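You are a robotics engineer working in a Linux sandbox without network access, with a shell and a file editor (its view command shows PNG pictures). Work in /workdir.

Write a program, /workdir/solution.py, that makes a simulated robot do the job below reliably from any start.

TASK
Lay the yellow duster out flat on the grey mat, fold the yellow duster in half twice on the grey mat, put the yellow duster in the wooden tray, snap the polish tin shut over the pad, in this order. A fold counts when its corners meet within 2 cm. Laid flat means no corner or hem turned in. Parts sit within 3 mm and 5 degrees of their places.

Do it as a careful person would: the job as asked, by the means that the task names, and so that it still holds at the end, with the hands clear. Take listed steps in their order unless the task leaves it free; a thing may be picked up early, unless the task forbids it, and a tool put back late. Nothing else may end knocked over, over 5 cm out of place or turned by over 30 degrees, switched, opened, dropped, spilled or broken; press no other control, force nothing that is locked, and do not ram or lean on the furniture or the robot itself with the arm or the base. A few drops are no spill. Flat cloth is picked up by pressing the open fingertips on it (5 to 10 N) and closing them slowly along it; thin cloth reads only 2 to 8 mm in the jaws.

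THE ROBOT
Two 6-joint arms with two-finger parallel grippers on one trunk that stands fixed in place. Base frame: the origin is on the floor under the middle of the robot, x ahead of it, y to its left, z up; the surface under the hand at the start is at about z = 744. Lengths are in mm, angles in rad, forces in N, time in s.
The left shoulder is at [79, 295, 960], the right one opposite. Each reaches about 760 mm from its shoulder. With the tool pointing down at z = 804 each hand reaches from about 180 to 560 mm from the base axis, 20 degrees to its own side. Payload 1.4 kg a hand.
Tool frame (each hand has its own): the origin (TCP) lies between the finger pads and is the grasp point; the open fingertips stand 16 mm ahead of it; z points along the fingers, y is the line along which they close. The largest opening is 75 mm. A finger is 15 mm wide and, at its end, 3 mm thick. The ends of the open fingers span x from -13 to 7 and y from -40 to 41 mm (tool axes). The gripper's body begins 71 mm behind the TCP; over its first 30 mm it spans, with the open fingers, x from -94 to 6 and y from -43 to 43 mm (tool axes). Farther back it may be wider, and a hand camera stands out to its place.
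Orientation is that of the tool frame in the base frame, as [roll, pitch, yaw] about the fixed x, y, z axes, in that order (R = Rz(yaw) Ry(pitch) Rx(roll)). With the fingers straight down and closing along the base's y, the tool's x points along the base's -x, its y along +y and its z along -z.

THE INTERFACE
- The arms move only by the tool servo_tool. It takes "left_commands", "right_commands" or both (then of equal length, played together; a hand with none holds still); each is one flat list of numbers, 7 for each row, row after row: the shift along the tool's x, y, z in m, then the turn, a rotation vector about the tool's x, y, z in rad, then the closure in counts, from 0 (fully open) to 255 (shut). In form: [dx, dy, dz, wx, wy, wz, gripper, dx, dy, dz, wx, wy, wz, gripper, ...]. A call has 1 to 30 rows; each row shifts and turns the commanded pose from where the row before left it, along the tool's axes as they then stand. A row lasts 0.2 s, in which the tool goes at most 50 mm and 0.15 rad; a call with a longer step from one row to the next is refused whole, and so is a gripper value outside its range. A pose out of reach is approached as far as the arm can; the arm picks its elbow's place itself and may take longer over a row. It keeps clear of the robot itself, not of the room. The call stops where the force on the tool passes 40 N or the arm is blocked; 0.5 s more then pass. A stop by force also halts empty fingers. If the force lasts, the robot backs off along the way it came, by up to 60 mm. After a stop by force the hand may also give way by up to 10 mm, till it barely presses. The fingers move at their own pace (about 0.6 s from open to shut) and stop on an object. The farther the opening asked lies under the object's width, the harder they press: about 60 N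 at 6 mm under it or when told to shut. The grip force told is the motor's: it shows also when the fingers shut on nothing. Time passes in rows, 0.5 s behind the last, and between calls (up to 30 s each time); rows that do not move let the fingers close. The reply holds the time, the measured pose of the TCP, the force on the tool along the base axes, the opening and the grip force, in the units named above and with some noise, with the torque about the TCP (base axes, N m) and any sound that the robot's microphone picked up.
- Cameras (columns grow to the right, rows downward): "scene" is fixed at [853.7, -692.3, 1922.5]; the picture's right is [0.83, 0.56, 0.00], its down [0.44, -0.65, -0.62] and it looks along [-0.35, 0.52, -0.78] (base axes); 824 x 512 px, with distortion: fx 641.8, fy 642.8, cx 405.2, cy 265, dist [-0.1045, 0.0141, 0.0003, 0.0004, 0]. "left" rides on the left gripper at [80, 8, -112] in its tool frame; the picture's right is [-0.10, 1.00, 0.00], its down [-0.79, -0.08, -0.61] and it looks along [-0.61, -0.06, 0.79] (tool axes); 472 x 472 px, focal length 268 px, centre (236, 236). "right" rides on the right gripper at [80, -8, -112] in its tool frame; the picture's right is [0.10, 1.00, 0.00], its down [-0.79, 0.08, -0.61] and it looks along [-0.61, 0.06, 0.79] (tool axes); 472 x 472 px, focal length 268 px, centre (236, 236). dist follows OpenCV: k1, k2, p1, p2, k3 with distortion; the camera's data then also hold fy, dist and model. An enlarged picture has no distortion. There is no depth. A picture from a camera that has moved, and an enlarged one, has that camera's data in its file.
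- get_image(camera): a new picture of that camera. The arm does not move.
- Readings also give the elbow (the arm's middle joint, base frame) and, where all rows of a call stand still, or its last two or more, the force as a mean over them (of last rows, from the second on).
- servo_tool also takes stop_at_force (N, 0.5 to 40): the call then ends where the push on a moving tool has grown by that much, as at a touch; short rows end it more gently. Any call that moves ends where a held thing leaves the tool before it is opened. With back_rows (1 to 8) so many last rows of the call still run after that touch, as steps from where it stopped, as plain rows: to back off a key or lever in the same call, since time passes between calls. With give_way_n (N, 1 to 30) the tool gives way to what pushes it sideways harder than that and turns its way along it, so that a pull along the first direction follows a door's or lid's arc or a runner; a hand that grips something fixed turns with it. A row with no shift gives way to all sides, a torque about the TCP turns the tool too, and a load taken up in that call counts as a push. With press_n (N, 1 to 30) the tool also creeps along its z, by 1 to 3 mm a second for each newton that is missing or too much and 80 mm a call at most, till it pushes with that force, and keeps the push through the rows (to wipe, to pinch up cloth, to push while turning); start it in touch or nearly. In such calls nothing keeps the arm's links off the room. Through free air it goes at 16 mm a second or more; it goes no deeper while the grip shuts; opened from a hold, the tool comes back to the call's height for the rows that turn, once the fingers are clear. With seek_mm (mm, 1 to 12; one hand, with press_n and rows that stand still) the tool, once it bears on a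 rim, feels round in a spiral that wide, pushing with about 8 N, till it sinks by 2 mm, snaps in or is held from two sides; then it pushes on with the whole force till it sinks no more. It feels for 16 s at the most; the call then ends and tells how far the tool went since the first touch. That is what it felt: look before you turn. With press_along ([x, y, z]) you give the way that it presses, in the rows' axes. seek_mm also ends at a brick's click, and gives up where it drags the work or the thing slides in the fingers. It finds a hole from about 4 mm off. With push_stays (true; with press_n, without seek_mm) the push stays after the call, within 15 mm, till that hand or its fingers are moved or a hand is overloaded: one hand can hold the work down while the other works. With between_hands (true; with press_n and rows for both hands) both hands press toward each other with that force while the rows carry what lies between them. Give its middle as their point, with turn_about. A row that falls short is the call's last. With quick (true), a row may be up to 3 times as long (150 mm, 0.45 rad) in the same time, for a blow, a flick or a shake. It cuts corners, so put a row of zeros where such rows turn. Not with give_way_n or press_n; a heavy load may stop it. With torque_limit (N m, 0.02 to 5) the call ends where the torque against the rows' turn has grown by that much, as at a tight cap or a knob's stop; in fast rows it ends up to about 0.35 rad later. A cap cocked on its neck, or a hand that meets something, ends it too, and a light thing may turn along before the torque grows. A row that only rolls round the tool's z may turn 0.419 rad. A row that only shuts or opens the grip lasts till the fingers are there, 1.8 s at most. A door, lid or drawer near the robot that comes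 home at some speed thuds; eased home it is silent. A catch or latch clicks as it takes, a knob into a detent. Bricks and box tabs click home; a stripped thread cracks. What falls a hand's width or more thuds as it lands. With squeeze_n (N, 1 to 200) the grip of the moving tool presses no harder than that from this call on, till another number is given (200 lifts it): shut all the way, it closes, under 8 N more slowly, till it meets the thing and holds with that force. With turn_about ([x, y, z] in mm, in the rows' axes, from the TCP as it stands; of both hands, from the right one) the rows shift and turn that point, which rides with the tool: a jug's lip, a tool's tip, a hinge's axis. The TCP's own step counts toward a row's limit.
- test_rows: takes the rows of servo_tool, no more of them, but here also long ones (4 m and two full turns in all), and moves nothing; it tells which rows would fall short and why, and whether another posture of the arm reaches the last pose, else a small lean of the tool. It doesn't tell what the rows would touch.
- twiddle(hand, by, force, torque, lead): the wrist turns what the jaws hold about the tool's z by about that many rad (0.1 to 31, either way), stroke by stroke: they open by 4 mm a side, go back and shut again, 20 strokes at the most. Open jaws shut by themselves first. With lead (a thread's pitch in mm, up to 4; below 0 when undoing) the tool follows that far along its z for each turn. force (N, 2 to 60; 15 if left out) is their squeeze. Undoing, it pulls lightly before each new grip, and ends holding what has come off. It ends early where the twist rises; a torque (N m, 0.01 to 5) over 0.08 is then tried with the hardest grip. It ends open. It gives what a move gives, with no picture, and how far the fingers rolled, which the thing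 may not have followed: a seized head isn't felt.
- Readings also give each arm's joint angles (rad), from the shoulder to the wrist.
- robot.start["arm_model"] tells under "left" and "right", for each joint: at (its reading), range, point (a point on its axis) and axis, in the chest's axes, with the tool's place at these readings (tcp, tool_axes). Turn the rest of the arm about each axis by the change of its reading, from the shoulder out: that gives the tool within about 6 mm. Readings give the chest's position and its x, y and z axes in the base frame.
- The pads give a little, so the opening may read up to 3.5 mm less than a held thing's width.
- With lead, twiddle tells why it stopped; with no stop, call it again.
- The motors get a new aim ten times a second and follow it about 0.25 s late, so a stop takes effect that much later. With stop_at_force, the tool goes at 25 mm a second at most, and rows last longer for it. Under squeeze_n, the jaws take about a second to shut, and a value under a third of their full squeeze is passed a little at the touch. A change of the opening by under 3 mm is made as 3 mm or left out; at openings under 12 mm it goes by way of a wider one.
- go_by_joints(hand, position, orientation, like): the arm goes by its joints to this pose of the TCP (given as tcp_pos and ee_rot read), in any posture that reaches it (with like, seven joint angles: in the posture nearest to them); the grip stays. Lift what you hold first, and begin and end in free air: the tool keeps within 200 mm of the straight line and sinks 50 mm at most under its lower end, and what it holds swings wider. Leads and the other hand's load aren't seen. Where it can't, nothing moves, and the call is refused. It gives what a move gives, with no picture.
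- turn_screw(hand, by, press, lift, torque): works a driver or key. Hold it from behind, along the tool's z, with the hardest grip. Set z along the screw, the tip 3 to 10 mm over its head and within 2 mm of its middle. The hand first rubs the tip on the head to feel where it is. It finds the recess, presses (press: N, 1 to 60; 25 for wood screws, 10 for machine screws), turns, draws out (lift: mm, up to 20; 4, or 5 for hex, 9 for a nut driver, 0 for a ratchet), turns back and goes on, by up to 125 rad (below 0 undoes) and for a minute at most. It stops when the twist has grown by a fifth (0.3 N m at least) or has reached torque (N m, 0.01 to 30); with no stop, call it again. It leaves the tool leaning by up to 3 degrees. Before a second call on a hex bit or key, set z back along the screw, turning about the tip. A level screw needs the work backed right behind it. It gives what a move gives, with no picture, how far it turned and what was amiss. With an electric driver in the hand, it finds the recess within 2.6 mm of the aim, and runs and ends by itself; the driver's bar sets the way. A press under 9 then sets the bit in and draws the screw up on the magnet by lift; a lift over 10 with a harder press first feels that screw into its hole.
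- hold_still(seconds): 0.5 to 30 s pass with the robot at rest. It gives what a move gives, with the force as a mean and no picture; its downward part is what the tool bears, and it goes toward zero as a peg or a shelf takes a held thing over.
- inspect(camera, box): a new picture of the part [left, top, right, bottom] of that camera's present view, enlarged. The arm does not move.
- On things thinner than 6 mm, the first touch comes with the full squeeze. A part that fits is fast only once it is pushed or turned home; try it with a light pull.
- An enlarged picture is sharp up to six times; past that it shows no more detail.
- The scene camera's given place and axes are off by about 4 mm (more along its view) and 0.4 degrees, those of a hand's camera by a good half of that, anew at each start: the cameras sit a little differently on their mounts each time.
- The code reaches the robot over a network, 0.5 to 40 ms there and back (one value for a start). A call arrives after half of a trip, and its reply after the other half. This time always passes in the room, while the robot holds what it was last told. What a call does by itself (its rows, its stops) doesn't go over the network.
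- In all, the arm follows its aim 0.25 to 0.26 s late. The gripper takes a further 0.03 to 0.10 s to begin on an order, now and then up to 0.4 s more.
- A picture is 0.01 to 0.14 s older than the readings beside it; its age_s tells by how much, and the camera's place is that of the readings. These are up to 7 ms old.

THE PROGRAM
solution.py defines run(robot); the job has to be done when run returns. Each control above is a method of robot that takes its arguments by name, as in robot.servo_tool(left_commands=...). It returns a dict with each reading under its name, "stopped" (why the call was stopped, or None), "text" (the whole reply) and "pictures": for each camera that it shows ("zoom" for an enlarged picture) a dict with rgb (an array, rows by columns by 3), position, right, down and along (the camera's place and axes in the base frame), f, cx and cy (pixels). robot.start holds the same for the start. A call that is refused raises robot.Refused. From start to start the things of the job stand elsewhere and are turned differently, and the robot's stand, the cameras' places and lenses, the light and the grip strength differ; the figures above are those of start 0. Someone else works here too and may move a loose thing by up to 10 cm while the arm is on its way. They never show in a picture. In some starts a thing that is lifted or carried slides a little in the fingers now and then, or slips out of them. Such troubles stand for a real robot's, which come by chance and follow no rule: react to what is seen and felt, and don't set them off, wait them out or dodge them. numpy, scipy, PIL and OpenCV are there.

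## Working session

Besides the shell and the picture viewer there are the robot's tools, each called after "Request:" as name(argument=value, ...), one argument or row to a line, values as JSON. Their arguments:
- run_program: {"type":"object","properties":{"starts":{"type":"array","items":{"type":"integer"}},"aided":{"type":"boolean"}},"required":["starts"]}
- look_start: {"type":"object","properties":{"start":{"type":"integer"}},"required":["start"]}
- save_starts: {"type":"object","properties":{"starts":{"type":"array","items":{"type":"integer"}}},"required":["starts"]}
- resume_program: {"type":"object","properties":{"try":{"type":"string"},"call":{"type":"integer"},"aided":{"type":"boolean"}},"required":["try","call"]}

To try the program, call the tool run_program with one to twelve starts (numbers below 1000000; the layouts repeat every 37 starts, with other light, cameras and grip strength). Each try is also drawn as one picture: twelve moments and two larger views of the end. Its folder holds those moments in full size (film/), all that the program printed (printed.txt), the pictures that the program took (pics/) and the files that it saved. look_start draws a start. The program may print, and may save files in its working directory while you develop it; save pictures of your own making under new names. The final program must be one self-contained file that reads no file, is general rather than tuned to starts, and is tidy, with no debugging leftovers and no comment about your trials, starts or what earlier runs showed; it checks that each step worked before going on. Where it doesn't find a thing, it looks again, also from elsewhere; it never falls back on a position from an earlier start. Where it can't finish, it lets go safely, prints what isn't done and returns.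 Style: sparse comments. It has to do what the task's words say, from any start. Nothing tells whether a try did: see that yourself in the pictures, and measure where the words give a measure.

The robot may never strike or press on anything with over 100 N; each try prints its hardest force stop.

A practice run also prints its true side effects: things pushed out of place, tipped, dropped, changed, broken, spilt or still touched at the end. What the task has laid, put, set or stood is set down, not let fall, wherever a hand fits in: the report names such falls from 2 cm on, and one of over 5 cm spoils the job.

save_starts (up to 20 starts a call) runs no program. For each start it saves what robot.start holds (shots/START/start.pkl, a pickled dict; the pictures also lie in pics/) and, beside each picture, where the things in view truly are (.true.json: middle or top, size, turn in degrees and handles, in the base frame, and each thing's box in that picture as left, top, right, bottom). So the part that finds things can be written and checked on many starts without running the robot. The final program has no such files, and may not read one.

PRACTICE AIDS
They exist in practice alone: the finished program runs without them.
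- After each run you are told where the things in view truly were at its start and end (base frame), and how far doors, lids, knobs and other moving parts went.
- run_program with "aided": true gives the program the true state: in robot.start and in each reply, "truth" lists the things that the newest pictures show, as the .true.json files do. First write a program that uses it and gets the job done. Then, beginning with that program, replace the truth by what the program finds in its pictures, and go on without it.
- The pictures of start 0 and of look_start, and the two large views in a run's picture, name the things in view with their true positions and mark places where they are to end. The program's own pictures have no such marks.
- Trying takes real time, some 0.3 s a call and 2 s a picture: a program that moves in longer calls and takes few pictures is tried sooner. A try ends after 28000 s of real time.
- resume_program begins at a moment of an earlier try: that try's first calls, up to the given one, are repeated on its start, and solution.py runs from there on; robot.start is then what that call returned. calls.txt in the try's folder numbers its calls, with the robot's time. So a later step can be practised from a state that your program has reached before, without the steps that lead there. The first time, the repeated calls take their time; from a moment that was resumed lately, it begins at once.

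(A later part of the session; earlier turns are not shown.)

```bash
cd /workdir; ls; wc -l src/*.py dev/*.py; cat dev/build.sh; cat src/00_geometry.py src/10_camera.py src/20_rig.py
```

```text
__pycache__
dev
pics
runs
shots
solution.py
src
start0
view
   152 src/00_geometry.py
   198 src/10_camera.py
   186 src/20_rig.py
   130 src/30_outline.py
    90 src/40_bench.py
   147 src/50_hands.py
   279 src/60_duster.py
   190 src/70_tin.py
    29 src/80_run.py
    50 dev/base0.py
   122 dev/base1.py
    27 dev/camerr.py
    19 dev/col.py
    88 dev/debug.py
    18 dev/e1.py
    30 dev/e2.py
    42 dev/e3.py
    15 dev/kin0.py
     5 dev/lib.py
    17 dev/mont.py
    10 dev/mt.py
    65 dev/reg.py
    19 dev/reg2.py
    31 dev/reg3.py
    17 dev/seq.py
     8 dev/t1.py
    20 dev/t10.py
    14 dev/t11.py
    19 dev/t2.py
    25 dev/t3.py
    20 dev/t4.py
    10 dev/t5.py
    15 dev/t6.py
     8 dev/t7.py
    25 dev/t8.py
    16 dev/t9.py
    52 dev/x1.py
    32 dev/x2.py
    35 dev/x3.py
   103 dev/x4.py
    22 dev/x5.py
   147 dev/x6.py
    48 dev/x7.py
    31 dev/x8.py
     7 dev/x9.py
  2633 total
#!/bin/sh
cd /workdir; cat src/*.py dev/debug.py $@ > solution.py
python3 - >> solution.py <<'E'
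import glob
C={}
for f in sorted(glob.glob('/workdir/runs/*/calib.txt')): C.update(eval(open(f).read()))
print('CALIB='+repr(C))
E
python3 -m py_compile solution.py
"""Lay out, fold and stow the duster, then snap the polish tin shut over its pad.

Lengths are in mm. A pose is (tip, R): the point between the fingertips and the tool's axes.
"""
import itertools

import cv2
import numpy as np
from scipy.ndimage import gaussian_filter1d, map_coordinates
from scipy.optimize import least_squares
from scipy.spatial.transform import Rotation

LEFT, RIGHT = HANDS = ('left', 'right')
TABLE_Z, MAT_Z = 740.0, 744.0
MAT_HALF = np.array([240.0, 250.0])
LONG, SHORT = 350.0, 327.0
SIDE = (LONG * SHORT) ** 0.5
ARM_BASE = {LEFT: np.array([60.0, 300.0, 960.0]), RIGHT: np.array([60.0, -300.0, 960.0])}
TIP = np.array([0.0, 0.0, 16.0])
UP = np.array([0.0, 0.0, 1.0])
FULL_GAP = 75.0


class Setback(Exception):
    """A step did not work; it may be tried again."""


# ---------------------------------------------------------------- geometry

def vec(*values):
    return np.array(values, float)


def at(point, z):
    return vec(point[0], point[1], z)


def norm(v):
    return float(np.linalg.norm(v))


def unit(v):
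    return v / (norm(v) + 1e-9)


def heading(v):
    return float(np.arctan2(v[1], v[0]))


def toward(angle):
    return vec(np.cos(angle), np.sin(angle))


def across(v):
    return vec(-v[1], v[0])


def wrap(angle, period=2 * np.pi):
    return (angle + period / 2) % period - period / 2


def turn(rotvec):
    return cv2.Rodrigues(np.asarray(rotvec, float))[0]


def turn_between(R0, R1):
    return Rotation.from_matrix(R0.T @ R1).as_rotvec()


def tool(azimuth, tilt=0.0):
    """Fingers down, leaning toward the azimuth and closing across it."""
    return turn([0, 0, azimuth]) @ turn([0, np.pi - tilt, 0])


def bearing(hand, point):
    return heading(point[:2] - ARM_BASE[hand][:2])


def attitude(hand, tip, R):
    """R as a lean (a level rotation vector) and an azimuth within half a turn of the arm's bearing."""
    lean = unit(np.cross(-UP, R[:, 2])) * np.arccos(np.clip(-R[2, 2], -1, 1))
    ahead = bearing(hand, tip)
    return vec(lean[0], lean[1], ahead + wrap(heading(-turn(-lean) @ R[:, 0]) - ahead))


def from_attitude(angles):
    return turn(at(angles, 0)) @ tool(angles[2])


def posture(hand, tip, R):
    """A point on each joint's axis, the axes, and the margin to the arm's limits."""
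    upper, fore, link = 264.0, 252.2, 74.0
    wrist = tip - R @ (TIP + [44, 0, 166.3])
    swing = bearing(hand, wrist)
    plane = turn([0, 0, swing])
    out, hinge = plane[:, 0], plane[:, 1]
    M = plane.T @ R
    pitch = np.arctan2(M[0, 2], M[2, 2]) % (2 * np.pi)
    yaw, roll = np.arcsin(np.clip(-M[1, 2], -1, 1)), np.arctan2(M[1, 0], M[1, 1])
    shoulder = ARM_BASE[hand] + 20 * out
    knuckle = wrist - link * (np.sin(pitch) * out + np.cos(pitch) * UP)
    span = knuckle - shoulder
    bend = np.arccos(np.clip((span @ span - upper ** 2 - fore ** 2) / (2 * upper * fore), -1, 1))
    lift = np.arctan2(span @ out, span[2]) - np.arctan2(fore * np.sin(bend), upper + fore * np.cos(bend))
    elbow = shoulder + upper * (np.sin(lift) * out + np.cos(lift) * UP)
    bend += 0.2402
    margin = min((upper + fore - 4 - norm(span)) / 200, 2.06 - lift, lift + 1.536, 3.054 - bend,
                 1.536 - abs(pitch - lift - bend), 1.536 - abs(yaw), 2.06 - abs(roll), 1.45 - abs(swing),
                 (norm((wrist - shoulder)[:2]) - 70) / 100)
    points = [ARM_BASE[hand], shoulder, elbow, knuckle, wrist, wrist]
    axes = [UP, hinge, hinge, hinge, np.cos(pitch) * out - np.sin(pitch) * UP, R[:, 2]]
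    return points, axes, margin


def balls(hand, tip, R):
    """Centres and radii of balls that hold the hand and the forearm."""
    _, _, elbow, knuckle, wrist, _ = posture(hand, tip, R)[0]
    parts = np.array([(-5, 0, -35, 32), (-44, 0, -120, 68), (65, 0, -130, 42), (-44, 0, -180, 52)], float)
    arm = [knuckle + share * (elbow - knuckle) for share in (0, 0.25, 0.5, 0.75, 1)]
    return np.vstack([tip + parts[:, :3] @ R.T, arm]), np.r_[parts[:, 3], [52] * len(arm)]


def clearance(poses):
    """The room between the two arms."""
    (left, left_radii), (right, right_radii) = (balls(hand, *poses[hand][:2]) for hand in HANDS)
    return (np.linalg.norm(left[:, None] - right, axis=2) - left_radii[:, None] - right_radii).min()


def with_offsets(hand, tip, R, offsets):
    """The pose that results from turning each joint by its offset."""
    points, axes, _ = posture(hand, tip, R)
    for point, axis, offset in reversed(list(zip(points, axes, offsets))):
        step = turn(axis * offset)
        tip, R = point + step @ (tip - point), step @ R
    return tip, R


class Frame:
    """A place and a turn on the table."""

    def __init__(self, origin, yaw):
        self.origin, self.yaw = np.array(origin[:2], float), float(yaw)
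        self.x = toward(yaw)
        self.y = across(self.x)

    def world(self, local):
        return self.origin + np.asarray(local, float) @ np.array([self.x, self.y])

    def local(self, world):
        return (np.asarray(world, float)[..., :2] - self.origin) @ np.array([self.x, self.y]).T


# ---------------------------------------------------------------- pictures

class View:
    """A picture with its camera."""

    def __init__(self, picture):
        self.rgb = picture['rgb']
        self.position = np.array(picture['position'], float)
        self.axes = np.array([picture['right'], picture['down'], picture['along']], float)
        self.focal = vec(picture['f'], picture.get('fy', picture['f']))
        self.centre = vec(picture['cx'], picture['cy']) - 0.5
        self.dist = list(picture.get('dist', (0, 0)))[:2]
        self.hidden = np.zeros(self.rgb.shape[:2], bool)
        logs = np.log(cv2.GaussianBlur(self.rgb.astype(np.float32), (0, 0), 0.8) + 4)
        self.red, self.blue, self.light = logs[..., 0] - logs[..., 1], logs[..., 2] - logs[..., 1], logs[..., 1]

    def moved(self, rotation, pivot, shift):
        other = object.__new__(View)
        other.__dict__.update(self.__dict__)
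        other.position = pivot + rotation @ (self.position - pivot) + shift
        other.axes = self.axes @ rotation.T
        return other

    def stretch(self, flat):
        r2 = np.minimum((flat ** 2).sum(-1, keepdims=True), 2)
        return 1 + self.dist[0] * r2 + self.dist[1] * r2 ** 2

    def project(self, points):
        local = (np.asarray(points, float) - self.position) @ self.axes.T
        flat = local[..., :2] / np.maximum(local[..., 2:], 1)
        return flat * self.stretch(flat) * self.focal + self.centre

    def rays(self, pixels):
        seen = flat = (np.asarray(pixels, float) - self.centre) / self.focal
        for _ in range(4):
            flat = seen / self.stretch(flat)
        return flat @ self.axes[:2] + self.axes[2]

    def ground(self, pixels, z):
        rays = self.rays(pixels)
        return (self.position + rays * (z - self.position[2]) / rays[..., 2:])[..., :2]

    def sample(self, image, points):
        """The image's values where a grid of points appears; nan outside the picture."""
        pixels = np.clip(self.project(points), -9, 9999).astype(np.float32)
        return cv2.remap(image.astype(np.float32), pixels, None, cv2.INTER_LINEAR, borderValue=np.nan)

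    def hide(self, points, margin):
        """Marks the convex body with these corners as standing in the way."""
        depth = (points - self.position) @ self.axes[2] - 10
        front, back = points[depth > 0], points[depth <= 0]
        if len(front):
            share = depth[depth > 0][:, None] / (depth[depth > 0][:, None] - depth[depth <= 0])
            cut = front[:, None] + share[..., None] * (back - front[:, None])
            hull = cv2.convexHull(np.round(self.project(np.vstack([front, *cut]))).astype(np.int32))
            body = np.zeros(self.hidden.shape, np.uint8)
            cv2.fillConvexPoly(body, hull, 1)
            self.hidden |= grown(body, margin)

    def yellow(self):
        return (self.blue < -0.33) & (self.red < -0.55 * self.blue) & (self.red > -0.02)

    def green(self):
        return (self.red < -0.11) & (self.blue < -0.03)

    def grey(self):
        return (abs(self.red) < 0.13) & (self.blue > -0.06) & (self.blue < 0.25)

    def wooden(self):
        return (self.red > 0.22) & (self.red > -0.65 * self.blue) & (self.red < -2 * self.blue)

    def crimson(self):
        return (self.red > 0.3) & (self.red > -2 * self.blue)

    def shine(self):
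        """How much lighter each place is than the table top."""
        green = self.green()
        return self.light - np.median(self.light[green] if green.any() else self.light)

    def cream(self, least=0.4):
        return (self.red > -0.08) & (self.red < 0.22) & (self.blue > -0.33) & (self.blue < -0.01) & (self.shine() > least)

    def inside_tin(self):
        return self.yellow() | self.cream() | (self.shine() < -0.8) & ~self.green() & ~self.crimson()


def disc(radius):
    return cv2.getStructuringElement(cv2.MORPH_ELLIPSE, (2 * int(radius) + 1,) * 2)


def grown(mask, radius):
    return cv2.dilate(mask.astype(np.uint8), disc(radius)) > 0


def shrunk(mask, radius):
    return cv2.erode(mask.astype(np.uint8), disc(radius)) > 0


def largest(mask):
    count, labels, stats, _ = cv2.connectedComponentsWithStats(mask.astype(np.uint8))
    return labels == 1 + np.argmax(stats[1:, cv2.CC_STAT_AREA]) if count > 1 else mask


class Grid:
    """A square top view of the table; columns run along the frame's x, rows along its y."""

    def __init__(self, frame, half, cell):
        self.frame, self.cell = frame, cell
        self.ticks = np.arange(-half, half + cell / 2, cell)
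        self.points = frame.world(np.dstack(np.meshgrid(self.ticks, self.ticks)))

    def level(self, z):
        return np.dstack([self.points, np.full(self.points.shape[:2], z)])

    def place(self, cells):
        return self.frame.world(self.ticks[0] + self.cell * np.asarray(cells, float))


def box_mean(image, half, cell):
    return cv2.blur(image, tuple(2 * int(round(h / cell)) + 1 for h in half), borderType=cv2.BORDER_CONSTANT)


def rough_mat(view):
    """The grey rectangle that the green table top surrounds."""
    cell, ring = 6, 36
    green = grown(shrunk(view.green(), 3), 3)
    table = np.zeros(green.shape, np.uint8)
    if green.any():
        cv2.fillConvexPoly(table, cv2.convexHull(cv2.findNonZero(green.astype(np.uint8))), 1)
    grey = (view.grey() | view.yellow()) & (table > 0)
    share = np.prod(MAT_HALF) / np.prod(MAT_HALF + ring)
    best = (-np.inf, None)
    for yaw in np.radians(np.arange(-60, 31, 3)):
        grid = Grid(Frame((480, -100), yaw), 700, cell)
        is_green, is_grey = (np.nan_to_num(view.sample(m, grid.level(MAT_Z))) for m in (green, grey))
        inside = box_mean(is_green, MAT_HALF, cell)
        around = (box_mean(is_green, MAT_HALF + ring, cell) - share * inside) / (1 - share)
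        score = around - 3 * inside + 2 * box_mean(is_grey, MAT_HALF, cell)
        row, column = np.unravel_index(np.argmax(score), score.shape)
        if score[row, column] > best[0]:
            best = (score[row, column], Frame(grid.place((column, row)), yaw))
    return best[1]


def mat_rim(mat, eye):
    """Points along the mat's outline as it appears from the eye, and their outward directions."""
    points, normals = [], []
    for axis, sign in itertools.product((0, 1), (-1, 1)):
        normal = sign * (mat.x, mat.y)[axis]
        middle = mat.origin + normal * MAT_HALF[axis]
        z = TABLE_Z if (eye[:2] - middle) @ normal > 0 else MAT_Z
        for step in np.linspace(-1, 1, 39) * (MAT_HALF[1 - axis] - 8):
            points.append(at(middle + step * across(normal), z))
            normals.append(at(normal, 0))
    return np.array(points), np.array(normals)


def match_rim(view, mat, reach):
    """Seeks the step from grey to green within reach (px) of the mat's expected outline."""
    points, normals = mat_rim(mat, view.position)
    pixels = view.project(points)
    along = view.project(points + np.cross(UP, normals)) - pixels
    out = along[:, ::-1] * [1, -1] / (np.linalg.norm(along, axis=1, keepdims=True) + 1e-9)
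    out *= np.sign(((view.project(points + normals) - pixels) * out).sum(1))[:, None]
    steps = np.arange(-reach - 3, reach + 3.1, 0.5)
    probes = pixels[:, None] + out[:, None] * steps[:, None]

    def read(image, outside=np.nan):
        return map_coordinates(image.astype(np.float32), [probes[..., 1], probes[..., 0]], order=1, cval=outside)

    tint, light = read(view.red + view.blue), read(view.light)
    fits = (read(view.grey() & ~view.hidden)[:, :-12] > 0.5) & (read(view.green())[:, 12:] > 0.5)
    fits &= light[:, :-12] > light[:, 12:] - 0.1
    drop = np.where(fits, (tint[:, :-4] - tint[:, 4:])[:, 4:-4], 0)
    peak = drop.max(1, keepdims=True)
    weight = np.clip(drop - 0.6 * peak, 0, None) * (abs(np.arange(drop.shape[1]) - drop.argmax(1)[:, None]) < 5)
    shift = (weight * steps[6:-6]).sum(1) / (weight.sum(1) + 1e-9)
    good = (peak[:, 0] > 0.1) & ((points - view.position) @ view.axes[2] > 30)
    return good, (pixels + out * shift[:, None])[good], out[good]


def fit_to_rim(model, spread, reaches, noise):
    """Finds the parameters at which each (view, mat) of model(parameters) shows the rim where it is expected."""
    guess = np.zeros(len(spread))
    for reach in reaches:
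        matches = [match_rim(view, mat, reach) for view, mat in model(guess * spread)]
        scale = max(reach / 6, noise)

        def misfit(x):
            errors = np.concatenate([((view.project(mat_rim(mat, view.position)[0][good]) - pixels) * out).sum(1)
                                     for (view, mat), (good, pixels, out) in zip(model(x * spread), matches)])
            return np.r_[np.sign(errors) * np.sqrt(np.log1p((errors / scale) ** 2)) / 2, x]

        result = least_squares(misfit, guess, max_nfev=15)
        guess = result.x
    return guess * spread, int((abs(result.fun[:-len(spread)]) < 0.5).sum())


# ---------------------------------------------------------------- the robot

def box(xs, ys, zs):
    return np.array(list(itertools.product(xs, ys, zs)), float)


def closure(gap):
    return 255 * (1 - gap / FULL_GAP)


SHUT, OPEN = 255.0, 0.0
TRUNK_PLATE = box((-30, 175), (-410, 410), (805, 860))
HAND_BODY = box((-100, 10), (-66, 66), (-62, -200))
HAND_CAMERA = box((0, 105), (-32, 32), (-92, -150))
FINGER = np.vstack([box((-14, 8), (-1, 5), (18,)), box((-50, 8), (-1, 28), (-62,))])
EYE = vec(80, 0, -112)


class Rig:
    """The robot, with its readings corrected by what the cameras showed."""

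    def __init__(self, robot):
        self.robot, self.state = robot, robot.start
        self.errors = {hand: np.zeros(15) for hand in HANDS}
        self.scene_error = np.zeros(6)
        self.scene = View(robot.start['pictures'].get('scene') or self.picture('scene'))
        self.grip = {hand: SHUT if self.state[hand + '_grasp_force'] > 5 else closure(self.gap(hand))
                     for hand in HANDS}

    def gap(self, hand):
        return float(np.clip(self.state[hand + '_finger_gap'], 0, FULL_GAP))

    def force(self, hand):
        return np.array(self.state[hand + '_contact_force'], float)

    def torque(self, hand):
        return np.array(self.state[hand + '_torque'], float)

    def reading(self, hand):
        R = Rotation.from_euler('xyz', self.state[hand + '_ee_rot']).as_matrix()
        return self.state[hand + '_tcp_pos'] + R @ TIP, R

    def pose(self, hand):
        tip, R = with_offsets(hand, *self.reading(hand), self.errors[hand][:6])
        return tip + self.errors[hand][6:9], R

    def tip(self, hand):
        return self.pose(hand)[0]

    def as_read(self, hand, tip, R):
        return with_offsets(hand, tip - self.errors[hand][6:9], R, -self.errors[hand][:6])

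    def reaches(self, hand, tip, R, margin=0.05):
        eye = tip + R @ (EYE - TIP)
        if eye[0] < 208 and eye[2] < 895 or posture(hand, tip, R)[2] < 0:
            return False
        return posture(hand, *self.as_read(hand, tip, R))[2] > margin

    def leaned(self, hand, tip, R, margin=0.05):
        """R, leaned away from the shoulder as far as it takes to reach the tip."""
        axis = at(-across(toward(bearing(hand, tip))), 0)
        for angle in np.arange(0, 1.7, 0.025):
            if self.reaches(hand, tip, turn(axis * angle) @ R, margin):
                return turn(axis * angle) @ R
        return R

    def course(self, goals, step, rows, pace):
        """For each hand the (tip, R, grip) that lead through its goals in short steps."""
        paths = {hand: [(*self.pose(hand), self.grip[hand])] for hand in goals}
        for stage in range(max(map(len, goals.values()))):
            legs, count = {}, rows
            for hand, path in paths.items():
                goal = goals[hand][stage] if stage < len(goals[hand]) else (None, None, None)
                tip, R, grip = (old if new is None else new for old, new in zip(path[-1], goal))
                moves = goal[0] is not None or goal[1] is not None
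                start = attitude(hand, *path[-1][:2])
                spin = attitude(hand, tip, self.leaned(hand, tip, R) if moves else R) - start
                legs[hand] = (path[-1][0], start, path[-1][2], tip - path[-1][0], spin, grip - path[-1][2], moves)
                count = max(count, int(np.ceil(max(norm(tip - path[-1][0]) / step, norm(spin) / 0.13) / pace)))
            for hand, (tip, start, grip, shift, spin, squeeze, moves) in legs.items():
                for share in np.arange(1, count + 1) / count:
                    there, turned = tip + shift * share, from_attitude(start + spin * share)
                    paths[hand].append((there, self.leaned(hand, there, turned, 0.02) if moves else turned,
                                        grip + squeeze * share))
        return paths

    def move(self, goals, step=42, rows=1, rest=0, **options):
        """Takes each hand through its (tip, R, grip) goals; None keeps a part as it is."""
        goals = {hand: goal if isinstance(goal, list) else [goal] for hand, goal in goals.items()}
        pace = 3 if options.get('quick') else 1
        paths = self.course(goals, step, rows, pace)
        for hand, path in paths.items():
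            if min(posture(hand, tip, R)[2] for tip, R, _ in path) < -0.2:
                raise Setback(f'the way is out of the {hand} arm\'s reach')
        read = [[(*self.as_read(hand, tip, R), grip) for tip, R, grip in path] for hand, path in paths.items()]
        commands = []
        for before, after in itertools.pairwise(zip(*read)):
            legs = [(R0, tip1 - R1 @ TIP - tip0 + R0 @ TIP, turn_between(R0, R1), np.clip(grip, 0, 255))
                    for (tip0, R0, _), (tip1, R1, grip) in zip(before, after)]
            size = max(max(norm(shift) / 49, norm(spin) / 0.148) for _, shift, spin, _ in legs)
            parts = max(1, int(np.ceil(size / pace)))
            for part in range(parts):
                commands.append([[*(shift @ R @ turn(spin * part / parts) / parts / 1000), *(spin / parts), grip]
                                 for R, shift, spin, grip in legs])
        commands += [[[0] * 6 + row[6:] for row in commands[-1]]] * rest
        for first in range(0, len(commands), 30):
            batch = np.round(commands[first:first + 30], 6)
            self.state = self.robot.servo_tool(
                **{hand + '_commands': batch[:, i].ravel().tolist() for i, hand in enumerate(goals)}, **options)
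            self.grip.update(zip(goals, batch[-1, :, 6]))
            if self.state['stopped']:
                break
        return self.state['stopped']

    def go(self, goals, **options):
        """A move through free air; it has to arrive."""
        goals = {hand: goal if isinstance(goal, list) else [goal] for hand, goal in goals.items()}
        ends = {hand: goal[-1][0] for hand, goal in goals.items() if goal[-1][0] is not None}
        for _ in range(3):
            stopped = self.move(goals, **options)
            if not stopped and all(norm(self.tip(hand) - end) < 30 for hand, end in ends.items()):
                return
            goals = {hand: self.remaining(hand, goal) for hand, goal in goals.items()}
        raise Setback('the arm was stopped on its way')

    def remaining(self, hand, goal):
        placed = [i for i, (tip, _, _) in enumerate(goal) if tip is not None]
        return goal[min(placed, key=lambda i: norm(goal[i][0] - self.tip(hand)), default=0):]

    def settle(self, goals, within=1.5):
        for _ in range(3):
            if all(norm(self.tip(hand) - goal[0]) < within for hand, goal in goals.items()):
                break
            self.move(goals)

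    def picture(self, camera, window=None):
        if window is None:
            return self.robot.get_image(camera=camera)['pictures'][camera]
        return self.robot.inspect(camera=camera, box=[int(v) for v in window])['pictures']['zoom']

    def corrected(self, view, hand, reading, errors):
        tip, R = with_offsets(hand, *reading, errors[:6])
        view = view.moved(turn(reading[1] @ errors[9:12]), view.position, reading[1] @ errors[12:])
        return view.moved(R @ reading[1].T, reading[0], tip + errors[6:9] - reading[0])

    def look(self, camera, window=None):
        view = View(self.picture(camera, window))
        if camera == 'scene':
            view = view.moved(turn(self.scene_error[:3]), view.position, self.scene_error[3:])
        else:
            view = self.corrected(view, camera, self.reading(camera), self.errors[camera])
        return self.masked(view, camera)

    def masked(self, view, camera):
        """Marks where the robot itself stands in the picture."""
        scale = view.focal[0] / 268
        view.hide(TRUNK_PLATE, 4 * scale)
        for hand in HANDS:
            tip, R = self.pose(hand)
            parts = [(FINGER + [0, self.gap(hand) / 2, 0]) * [1, side, 1] for side in (-1, 1)] + [HAND_BODY]
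            for part in parts + [HAND_CAMERA] * (hand != camera):
                view.hide(tip + (part - TIP) @ R.T, scale * (7 if hand == camera else 2))
            if hand != camera:
                cube = box(*[(-50, 50)] * 3)
                for ends in itertools.pairwise(posture(hand, tip, R)[0][:5]):
                    view.hide(np.vstack([end + cube for end in ends]), 1)
        return view

    def zoom_on(self, points):
        """The scene camera's picture of these points."""
        pixels = self.scene.project(points)
        size = self.scene.rgb.shape[1::-1]
        low, high = np.clip(pixels.min(0), 0, np.subtract(size, 60)), np.clip(pixels.max(0), 60, size)
        return self.look('scene', [*low, *np.maximum(high, low + 60)])

    def viewpoint(self, hand, target, height, azimuth):
        """A pose from which the hand's camera, about this high above the target, sees it clear of the fingers."""
        options = itertools.product(np.arange(-0.2, 0.9, 0.05), (0.25, 0.15, 0.05), (1, 0.9, 0.8, 0.7))
        for tilt, ahead, scale in sorted(options, key=lambda o: abs(o[0] + 0.1) - 2 * o[1] - 2 * o[2]):
            R, sight = tool(azimuth, tilt), tool(azimuth, tilt + ahead)[:, 2]
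            tip = target + sight * scale * height / sight[2] - R @ (EYE - TIP)
            if self.reaches(hand, tip, R, 0.08):
                return tip, R
        raise Setback('the arm cannot look there')
```

```bash
cd /workdir; cat src/30_outline.py src/40_bench.py src/50_hands.py
```

```text
# ---------------------------------------------------------------- outlines

def filled(mask):
    contours, _ = cv2.findContours(mask.astype(np.uint8), cv2.RETR_EXTERNAL, cv2.CHAIN_APPROX_NONE)
    return cv2.drawContours(np.zeros(mask.shape, np.uint8), contours, -1, 1, cv2.FILLED) > 0


def fit_line(points):
    middle = points.mean(0)
    direction = np.linalg.svd(points - middle, full_matrices=False)[2][0]
    return middle, direction * np.sign(direction @ (points[-1] - points[0]))


def crossing(first, second):
    return first[0] + first[1] * ((second[0] - first[0]) @ across(second[1])) / (first[1] @ across(second[1]) + 1e-9)


def straight_run(points, slack=6):
    """The chord from the first point as far as the points keep to a straight line."""
    for end in range(10, len(points), 3):
        if abs((points[:end] - points[0]) @ across(unit(points[end] - points[0]))).max() > slack:
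            return points[end - 3] - points[0]
    return points[-1] - points[0]


class Tip:
    """A place on the rim; its quality tells how much it looks like one of the duster's corners."""

    def __init__(self, outline, index):
        sides = [outline.rim[(index + way * np.arange(200)) % len(outline.rim)] for way in (1, -1)]
        lines = [fit_line(side[5:26]) for side in sides]
        self.point = outline.rim[index]
        self.angle = (heading(lines[1][1]) - heading(lines[0][1])) % (2 * np.pi)
        self.inward = toward(heading(lines[0][1]) + self.angle / 2)
        self.hems = [straight_run(side) for side in sides]
        self.blunt = norm(crossing(*lines) - self.point)
        square = np.exp(-((self.angle - np.pi / 2) / 0.35) ** 2 - (max(self.blunt - 4, 0) / 7) ** 2)
        straight = np.mean([min(norm(hem) / 120, 1) for hem in self.hems])
        self.quality = max(square * (0.4 + 0.6 * straight), float(np.interp(self.angle, (1.1, 2.6), (0.45, 0))))

    def link(self, other):
        """How likely the other tip is the next corner along one of this one's hems."""
        chord = other.point - self.point
        fits = max(np.exp(-(wrap(heading(hem) - heading(chord)) / 0.22) ** 2) * min(norm(hem) / norm(chord), 1) ** 0.5
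                   for hem in self.hems)
        return self.quality * fits * np.interp(norm(chord), (120, 320, 375, 410), (0, 1, 1, 0))


class Outline:
    """Where a thing lies: of its colour in some view and of another in none."""

    CELL = 2

    def __init__(self, frame, views, colour=View.yellow, z=MAT_Z + 2, thinnest=1):
        self.grid, self.views = Grid(frame, 560, self.CELL), views
        level = self.grid.level(z)
        seen, bare = np.zeros((2, *level.shape[:2]), bool)
        for view in views:
            thing = filled(colour(view))
            seen |= view.sample(thing, level) > 0.5
            bare |= view.sample(~thing & ~view.hidden, level) > 0.5
        self.mask = filled(largest(grown(shrunk(seen & ~bare, thinnest), thinnest)))
        self.area = self.mask.sum() * self.CELL ** 2
        if self.area < 2500:
            raise Setback('it is not in sight')
        contour = max(cv2.findContours(self.mask.astype(np.uint8), cv2.RETR_EXTERNAL, cv2.CHAIN_APPROX_NONE)[0],
                      key=len)[:, 0]
        self.rim, self.sure = self.traced(contour, grown(bare, 3)[contour[:, 1], contour[:, 0]])
        self.points = self.grid.points[self.mask]
        self.centre = self.points.mean(0)

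    def traced(self, contour, sure):
        """The rim anticlockwise in steps of one cell, and where it borders on bare table."""
        rim = gaussian_filter1d(self.grid.place(contour), 1.2, axis=0, mode='wrap')
        if cv2.contourArea(rim.astype(np.float32), True) < 0:
            rim, sure = rim[::-1], sure[::-1]
        way = np.r_[0, np.cumsum(np.linalg.norm(np.diff(rim, axis=0), axis=1))]
        steps = np.arange(0, way[-1], self.CELL)
        return np.c_[np.interp(steps, way, rim[:, 0]), np.interp(steps, way, rim[:, 1])], np.interp(steps, way, sure) > 0.5

    def strayed(self, other):
        """How far most of the rim lies from the other outline's."""
        rim = self.rim[self.sure] if self.sure.any() else self.rim
        return np.median(np.linalg.norm(rim[::4, None] - other.rim, axis=2).min(1))

    def tips(self):
        """The places where the rim sticks out, and plain places between them."""
        ahead, behind = (np.roll(self.rim, shift, 0) - self.rim for shift in (-18, 18))
        angles = (np.arctan2(behind[:, 1], behind[:, 0]) - np.arctan2(ahead[:, 1], ahead[:, 0])) % (2 * np.pi)
        free, found = self.sure & (angles < 3.4), []
        for index in np.argsort(angles):
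            if free[index]:
                found.append(Tip(self, index))
                free[np.arange(index - 20, index + 21) % len(free)] = False
        return found


class Rectangle:
    """The four straight edges that fit an outline; the corners run anticlockwise from the near left one."""

    def __init__(self, outline, frame):
        rim = outline.rim
        corners = cv2.boxPoints(cv2.minAreaRect(rim.astype(np.float32))).astype(float)
        angles = [(heading(corner - corners.mean(0)) - frame.yaw - np.pi / 2) % (2 * np.pi) for corner in corners]
        corners = corners[np.argsort(angles)]
        for slack in (30, 12, 6):
            lines = []
            for start, end in zip(corners, np.roll(corners, -1, 0)):
                along, off = ((rim - start) @ np.c_[unit(end - start), across(unit(end - start))]).T
                near = (abs(along / norm(end - start) - 0.5) < 0.42) & (abs(off) < slack)
                lines.append(fit_line(rim[near]) if near.sum() > 10 else (start, unit(end - start)))
            corners = np.array([crossing(lines[i - 1], lines[i]) for i in range(4)])
        self.corners, self.centre = corners, corners.mean(0)
        self.edges = np.roll(corners, -1, 0) - corners
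        self.lengths = np.linalg.norm(self.edges, axis=1)
        self.width, self.depth = self.lengths[0::2].mean(), self.lengths[1::2].mean()
        self.yaw = heading(self.edges[1] - self.edges[3])
        border = np.vstack([corner + np.outer(np.linspace(0, 1, 60), edge) for corner, edge in zip(corners, self.edges)])
        apart = np.linalg.norm(border[:, None] - rim, axis=2)
        self.dent = max(apart.min(0).max(), apart.min(1).max())

    def misfit(self, first, second):
        """How far the edges are from having these two lengths in turn."""
        return min(abs(self.lengths - sides).max() for sides in ([first, second] * 2, [second, first] * 2))

    def middle(self, edge):
        """An edge's middle and the direction along it."""
        return self.corners[edge] + self.edges[edge] / 2, unit(self.edges[edge])


# ---------------------------------------------------------------- the workplace

ARM_SPREAD = vec(*[0.03] * 6, *[6] * 3, *[0.004] * 3, *[2] * 3)
PARKED = {LEFT: (vec(330, 330, 1040), tool(0, 0.2), OPEN), RIGHT: (vec(330, -330, 1040), tool(0, 0.2), OPEN)}
STAY = (None, None, None)


class Bench:
    """The robot at the table, and where the mat lies."""

    def __init__(self, robot):
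        self.rig = Rig(robot)
        self.mat = self.work = None

    def find_mat(self):
        rig = self.rig
        for attempt in range(3):
            view = rig.masked(View(rig.picture('scene')), 'scene')
            rough = rough_mat(view)

            def model(x):
                return [(view.moved(turn(x[:3]), view.position, x[3:6]), Frame(rough.origin + x[6:8], rough.yaw + x[8]))]

            fit, support = fit_to_rim(model, vec(*[0.005] * 3, *[4] * 3, 30, 30, 0.1), (14, 6, 3), 0.5)
            if support >= 25:
                rig.scene_error, self.mat = fit[:6], model(fit)[0][1]
                self.work = Frame((0, 0), self.mat.yaw)
                return
            rig.go({hand: (tip + [-70, 0, 60 * attempt], R, grip) for hand, (tip, R, grip) in PARKED.items()})
        raise Setback('the grey mat is not in sight')

    def calibrate(self):
        """Learns how each arm's readings are off, from several views of the mat's edges."""
        rig = self.rig
        tours = {LEFT: [(170, 200, 300, 0.4), (-20, 250, 240, -0.3), (60, 330, 380, 0.2), (100, 150, 400, -0.3)],
                 RIGHT: [(170, -190, 300, -0.3), (-80, -220, 240, 0.4), (130, 130, 330, 0.0), (60, -150, 420, 0.2)]}
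        seen = {hand: [] for hand in HANDS}
        for stops in zip(*tours.values()):
            goals = {}
            for hand, (x, y, height, swing) in zip(tours, stops):
                target = at(self.mat.world((x, y)), MAT_Z)
                goals[hand] = (*rig.viewpoint(hand, target, height, bearing(hand, target) + swing), OPEN)
            rig.move(goals, rest=1)
            for hand in HANDS:
                seen[hand].append((rig.masked(View(rig.picture(hand)), hand), rig.reading(hand)))
        for hand in HANDS:
            def model(x):
                return [(rig.corrected(view, hand, reading, x), self.mat) for view, reading in seen[hand]]

            errors, support = fit_to_rim(model, ARM_SPREAD, (36, 16, 6, 3), 0.7)
            note('calibrated', hand, np.degrees(errors[:6]), errors[6:9], np.degrees(errors[9:12]), errors[12:], support)
            if support < 80:
                raise Setback("the mat's edges are not in sight")
            rig.errors[hand] = errors

    def on_mat(self, points, margin=0):
        return (abs(self.mat.local(points)) < MAT_HALF - margin).all()

    def clears(self, tip, R):
        """Whether the hand keeps off the mat and off what stands beside it."""
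        parts = tip + (np.vstack([HAND_BODY, HAND_CAMERA]) - TIP) @ R.T
        side = self.mat.local(parts)[:, 1]
        return (parts[:, 2] - MAT_Z > np.select([side > MAT_HALF[1] + 15, side < -MAT_HALF[1] - 55], [42, 155], 8)).all()

    def overlook(self, hand, point, height=420):
        target = at(point, MAT_Z)
        return (*self.rig.viewpoint(hand, target, height, bearing(hand, target) / 2), OPEN)

    def scene_view(self, xs=(-300, 300), ys=(-290, 520)):
        return self.rig.zoom_on([at(self.mat.world(corner), MAT_Z) for corner in itertools.product(xs, ys)])

    def press(self, hand, goal=STAY, rows=5, force=8, **options):
        """Presses straight down while the rows run."""
        down = [round(float(v), 3) for v in -UP @ self.rig.pose(hand)[1]]
        return self.rig.move({hand: goal}, rows=rows, press_n=force, press_along=down, **options)

    def touch(self, hand, force=8):
        """Sinks until the fingertips bear on something, and tells at what height."""
        for _ in range(4):
            before = self.rig.tip(hand)[2]
            self.press(hand, force=force)
            if self.rig.force(hand)[2] > force / 2 or abs(self.rig.tip(hand)[2] - before) < 1:
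                break
        return self.rig.tip(hand)[2]

    def park(self, hands=HANDS):
        rig = self.rig
        rig.go({hand: [(at(rig.tip(hand), max(rig.tip(hand)[2], 900)), None, None), PARKED[hand]] for hand in hands})


# ---------------------------------------------------------------- pinching and carrying cloth

class Pinch:
    """Where the inner fingertip bears, the way to the outer one and the gap between them.

    The inner fingertip stays in its place as they close, unless the pinch is even.
    """

    def __init__(self, inner, out, gap, even=False):
        self.out, self.gap = out, gap
        self.centre = inner + out * gap / 2
        self.slide = 0 if even else gap / 2


def tip_pinch(tip, other=None):
    """A corner is pinched along the hem that leads to the other point; any other tip across the rim."""
    if other is None or tip.quality < 0.55:
        return Pinch(tip.point + 48 * tip.inward, -tip.inward, 44)
    sign = 1 if across(tip.inward) @ (other - tip.point) > 0 else -1
    along, side = (toward(heading(tip.inward) + way * sign * tip.angle / 2) for way in (1, -1))
    return Pinch(tip.point + 8 * side + 32 * along, -along, 40)


def crease_pinch(rectangle, edge, inset, out):
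    """A pinch astride the middle of an edge; its outer fingertip lies toward out."""
    middle, along = rectangle.middle(edge)
    out = along * np.sign(along @ out)
    return Pinch(middle + inset * across(along) - 18 * out, out, 36, even=True)


class Hands:
    """The two hands at work on cloth."""

    def __init__(self, bench):
        self.bench, self.rig = bench, bench.rig
        self.outer = {}

    def pose_for(self, hand, pinch, near=None, play=0.45):
        """A pose with both fingertips on the mat, or None."""
        rig, tip = self.rig, at(pinch.centre, MAT_Z)
        square = heading(pinch.out) + np.pi / 2
        near = bearing(hand, tip) / 2 if near is None else near

        def cost(flip, swing, tilt):
            return 1.5 * abs(swing) + abs(tilt - 0.1) + 0.5 * abs(wrap(square + flip + swing - near))

        options = itertools.product((0, np.pi), np.linspace(-play, play, 7), np.arange(-0.5, 0.66, 0.05))
        for flip, swing, tilt in sorted(options, key=lambda option: cost(*option)):
            R = tool(square + flip + swing, tilt)
            if rig.reaches(hand, tip, R) and rig.reaches(hand, tip + 60 * UP, R, 0.02) and self.bench.clears(tip, R):
                return tip + at(toward(square + flip + swing), 0) * np.clip(40 * tilt, -4, 4), R
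        return None

    def hover(self, poses):
        self.rig.go({hand: [(tip + 130 * UP, R, OPEN), (tip + 70 * UP, R, OPEN)] for hand, (tip, R) in poses.items()},
                    rest=1)

    def holds(self, hand):
        return self.rig.grip[hand] > 250 and self.rig.gap(hand) > 0.4

    def level(self, hand, gap):
        """Rocks the hand until both fingertips bear alike."""
        rig, last = self.rig, 0
        for _ in range(5):
            R = rig.pose(hand)[1]
            uneven = 1000 * rig.torque(hand) @ R[:, 0] / max(rig.force(hand)[2], 6) / (gap / 2 + 3)
            if abs(uneven) < 0.5:
                return
            crossed = last * uneven < 0
            self.bench.press(hand, (None, R @ turn([np.sign(uneven) * (0.011 if crossed else 0.022), 0, 0]), None), rows=2)
            if crossed:
                return
            last = uneven

    def nip(self, hand, pinch, pose):
        """Presses the open fingertips on the cloth and closes them along it."""
        rig = self.rig
        tip, R = pose
        for height in (30, 5):
            rig.move({hand: (tip + height * UP, R, closure(pinch.gap))}, step=30)
        self.bench.touch(hand)
        self.level(hand, pinch.gap)
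        closing = rig.pose(hand)[1][:, 1]
        self.outer[hand] = np.sign(closing[:2] @ pinch.out)
        err = rig.tip(hand) - tip #dev
        self.bench.press(hand, (rig.tip(hand) - at(closing, 0) * self.outer[hand] * pinch.slide, None, SHUT), rows=7)
        if rig.grip[hand] < SHUT or rig.gap(hand) > 4:
            rig.move({hand: (None, None, SHUT)})
        note('NIP', hand, '=>', rig.gap(hand), 'at', tip[:2], 'err', err, 'att', attitude(hand, tip, R) * 57.3)
        return self.holds(hand)

    def lift(self, hands, height):
        self.rig.go({hand: (at(self.rig.tip(hand), MAT_Z + height), None, None) for hand in hands})
        self.confirm(hands)

    def confirm(self, hands):
        if not all(map(self.holds, hands)):
            raise Setback('the duster slipped out of the fingers')

    def stretch(self, most, step=20):
        """Draws the right hand away from the left one until the cloth is taut; tells their distance."""
        rig = self.rig
        for _ in range(24):
            self.confirm(HANDS)
            span = rig.tip(RIGHT) - rig.tip(LEFT)
            pull = (rig.force(LEFT) - rig.force(RIGHT)) @ unit(span) / 2
            if pull > 3 or norm(span) > most:
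                break
            rig.move({RIGHT: (rig.tip(RIGHT) + (step if pull < 1.3 else step / 2) * unit(span), None, None)})
        note('stretch', norm(span), float(pull))
        return norm(span) - 2 * max(pull - 1, 0)

    def carry(self, stance, stops, **options):
        """Takes the hands through (x, y, height) in the work frame; stance holds each one's (offset, R)."""
        work = self.bench.work
        self.rig.go({hand: [(at(work.world(vec(x, y) + offset), MAT_Z + height), R, None) for x, y, height in stops]
                     for hand, (offset, R) in stance.items()}, **options)
        self.confirm(stance)

    def set_down(self, hands, gap=40, shift=20):
        """Lets go on the table; the outer fingertip gives way to the cloth."""
        rig = self.rig
        rig.move({hand: STAY for hand in hands}, rows=4, press_n=4)
        outward = {hand: at(rig.pose(hand)[1][:, 1], 0) * self.outer[hand] for hand in hands}
        rig.move({hand: (rig.tip(hand) + shift * outward[hand], None, closure(gap)) for hand in hands}, rows=6, press_n=4)
        note('opened', *[rig.tip(h) for h in hands])
        rig.move({hand: (rig.tip(hand) - 90 * rig.pose(hand)[1][:, 2], None, None) for hand in hands})

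    def give_back(self):
        """Lowers whatever cloth is still held onto the mat, and lets go."""
        rig = self.rig
        holding = [hand for hand in HANDS if self.holds(hand)]
        for hand in set(HANDS) - set(holding):
            rig.move({hand: (None, None, closure(max(rig.gap(hand), 30)))})
            self.bench.park([hand])
        if holding:
            middle = np.mean([rig.tip(hand) for hand in holding], axis=0)
            place = at(self.bench.mat.world(np.clip(self.bench.mat.local(middle), -100, 100)), middle[2])
            place[0] = np.clip(place[0], 380, 520)
            if middle[2] < MAT_Z + 25:
                place = middle
            over = {hand: rig.tip(hand) + place - middle for hand in holding}
            rig.move({hand: [(tip, None, None), (at(tip, MAT_Z + 10), None, None)] for hand, tip in over.items()})
            rig.move({hand: (None, None, closure(40)) for hand in holding}, rows=3)
            rig.move({hand: (rig.tip(hand) + 100 * UP, None, None) for hand in holding})
```

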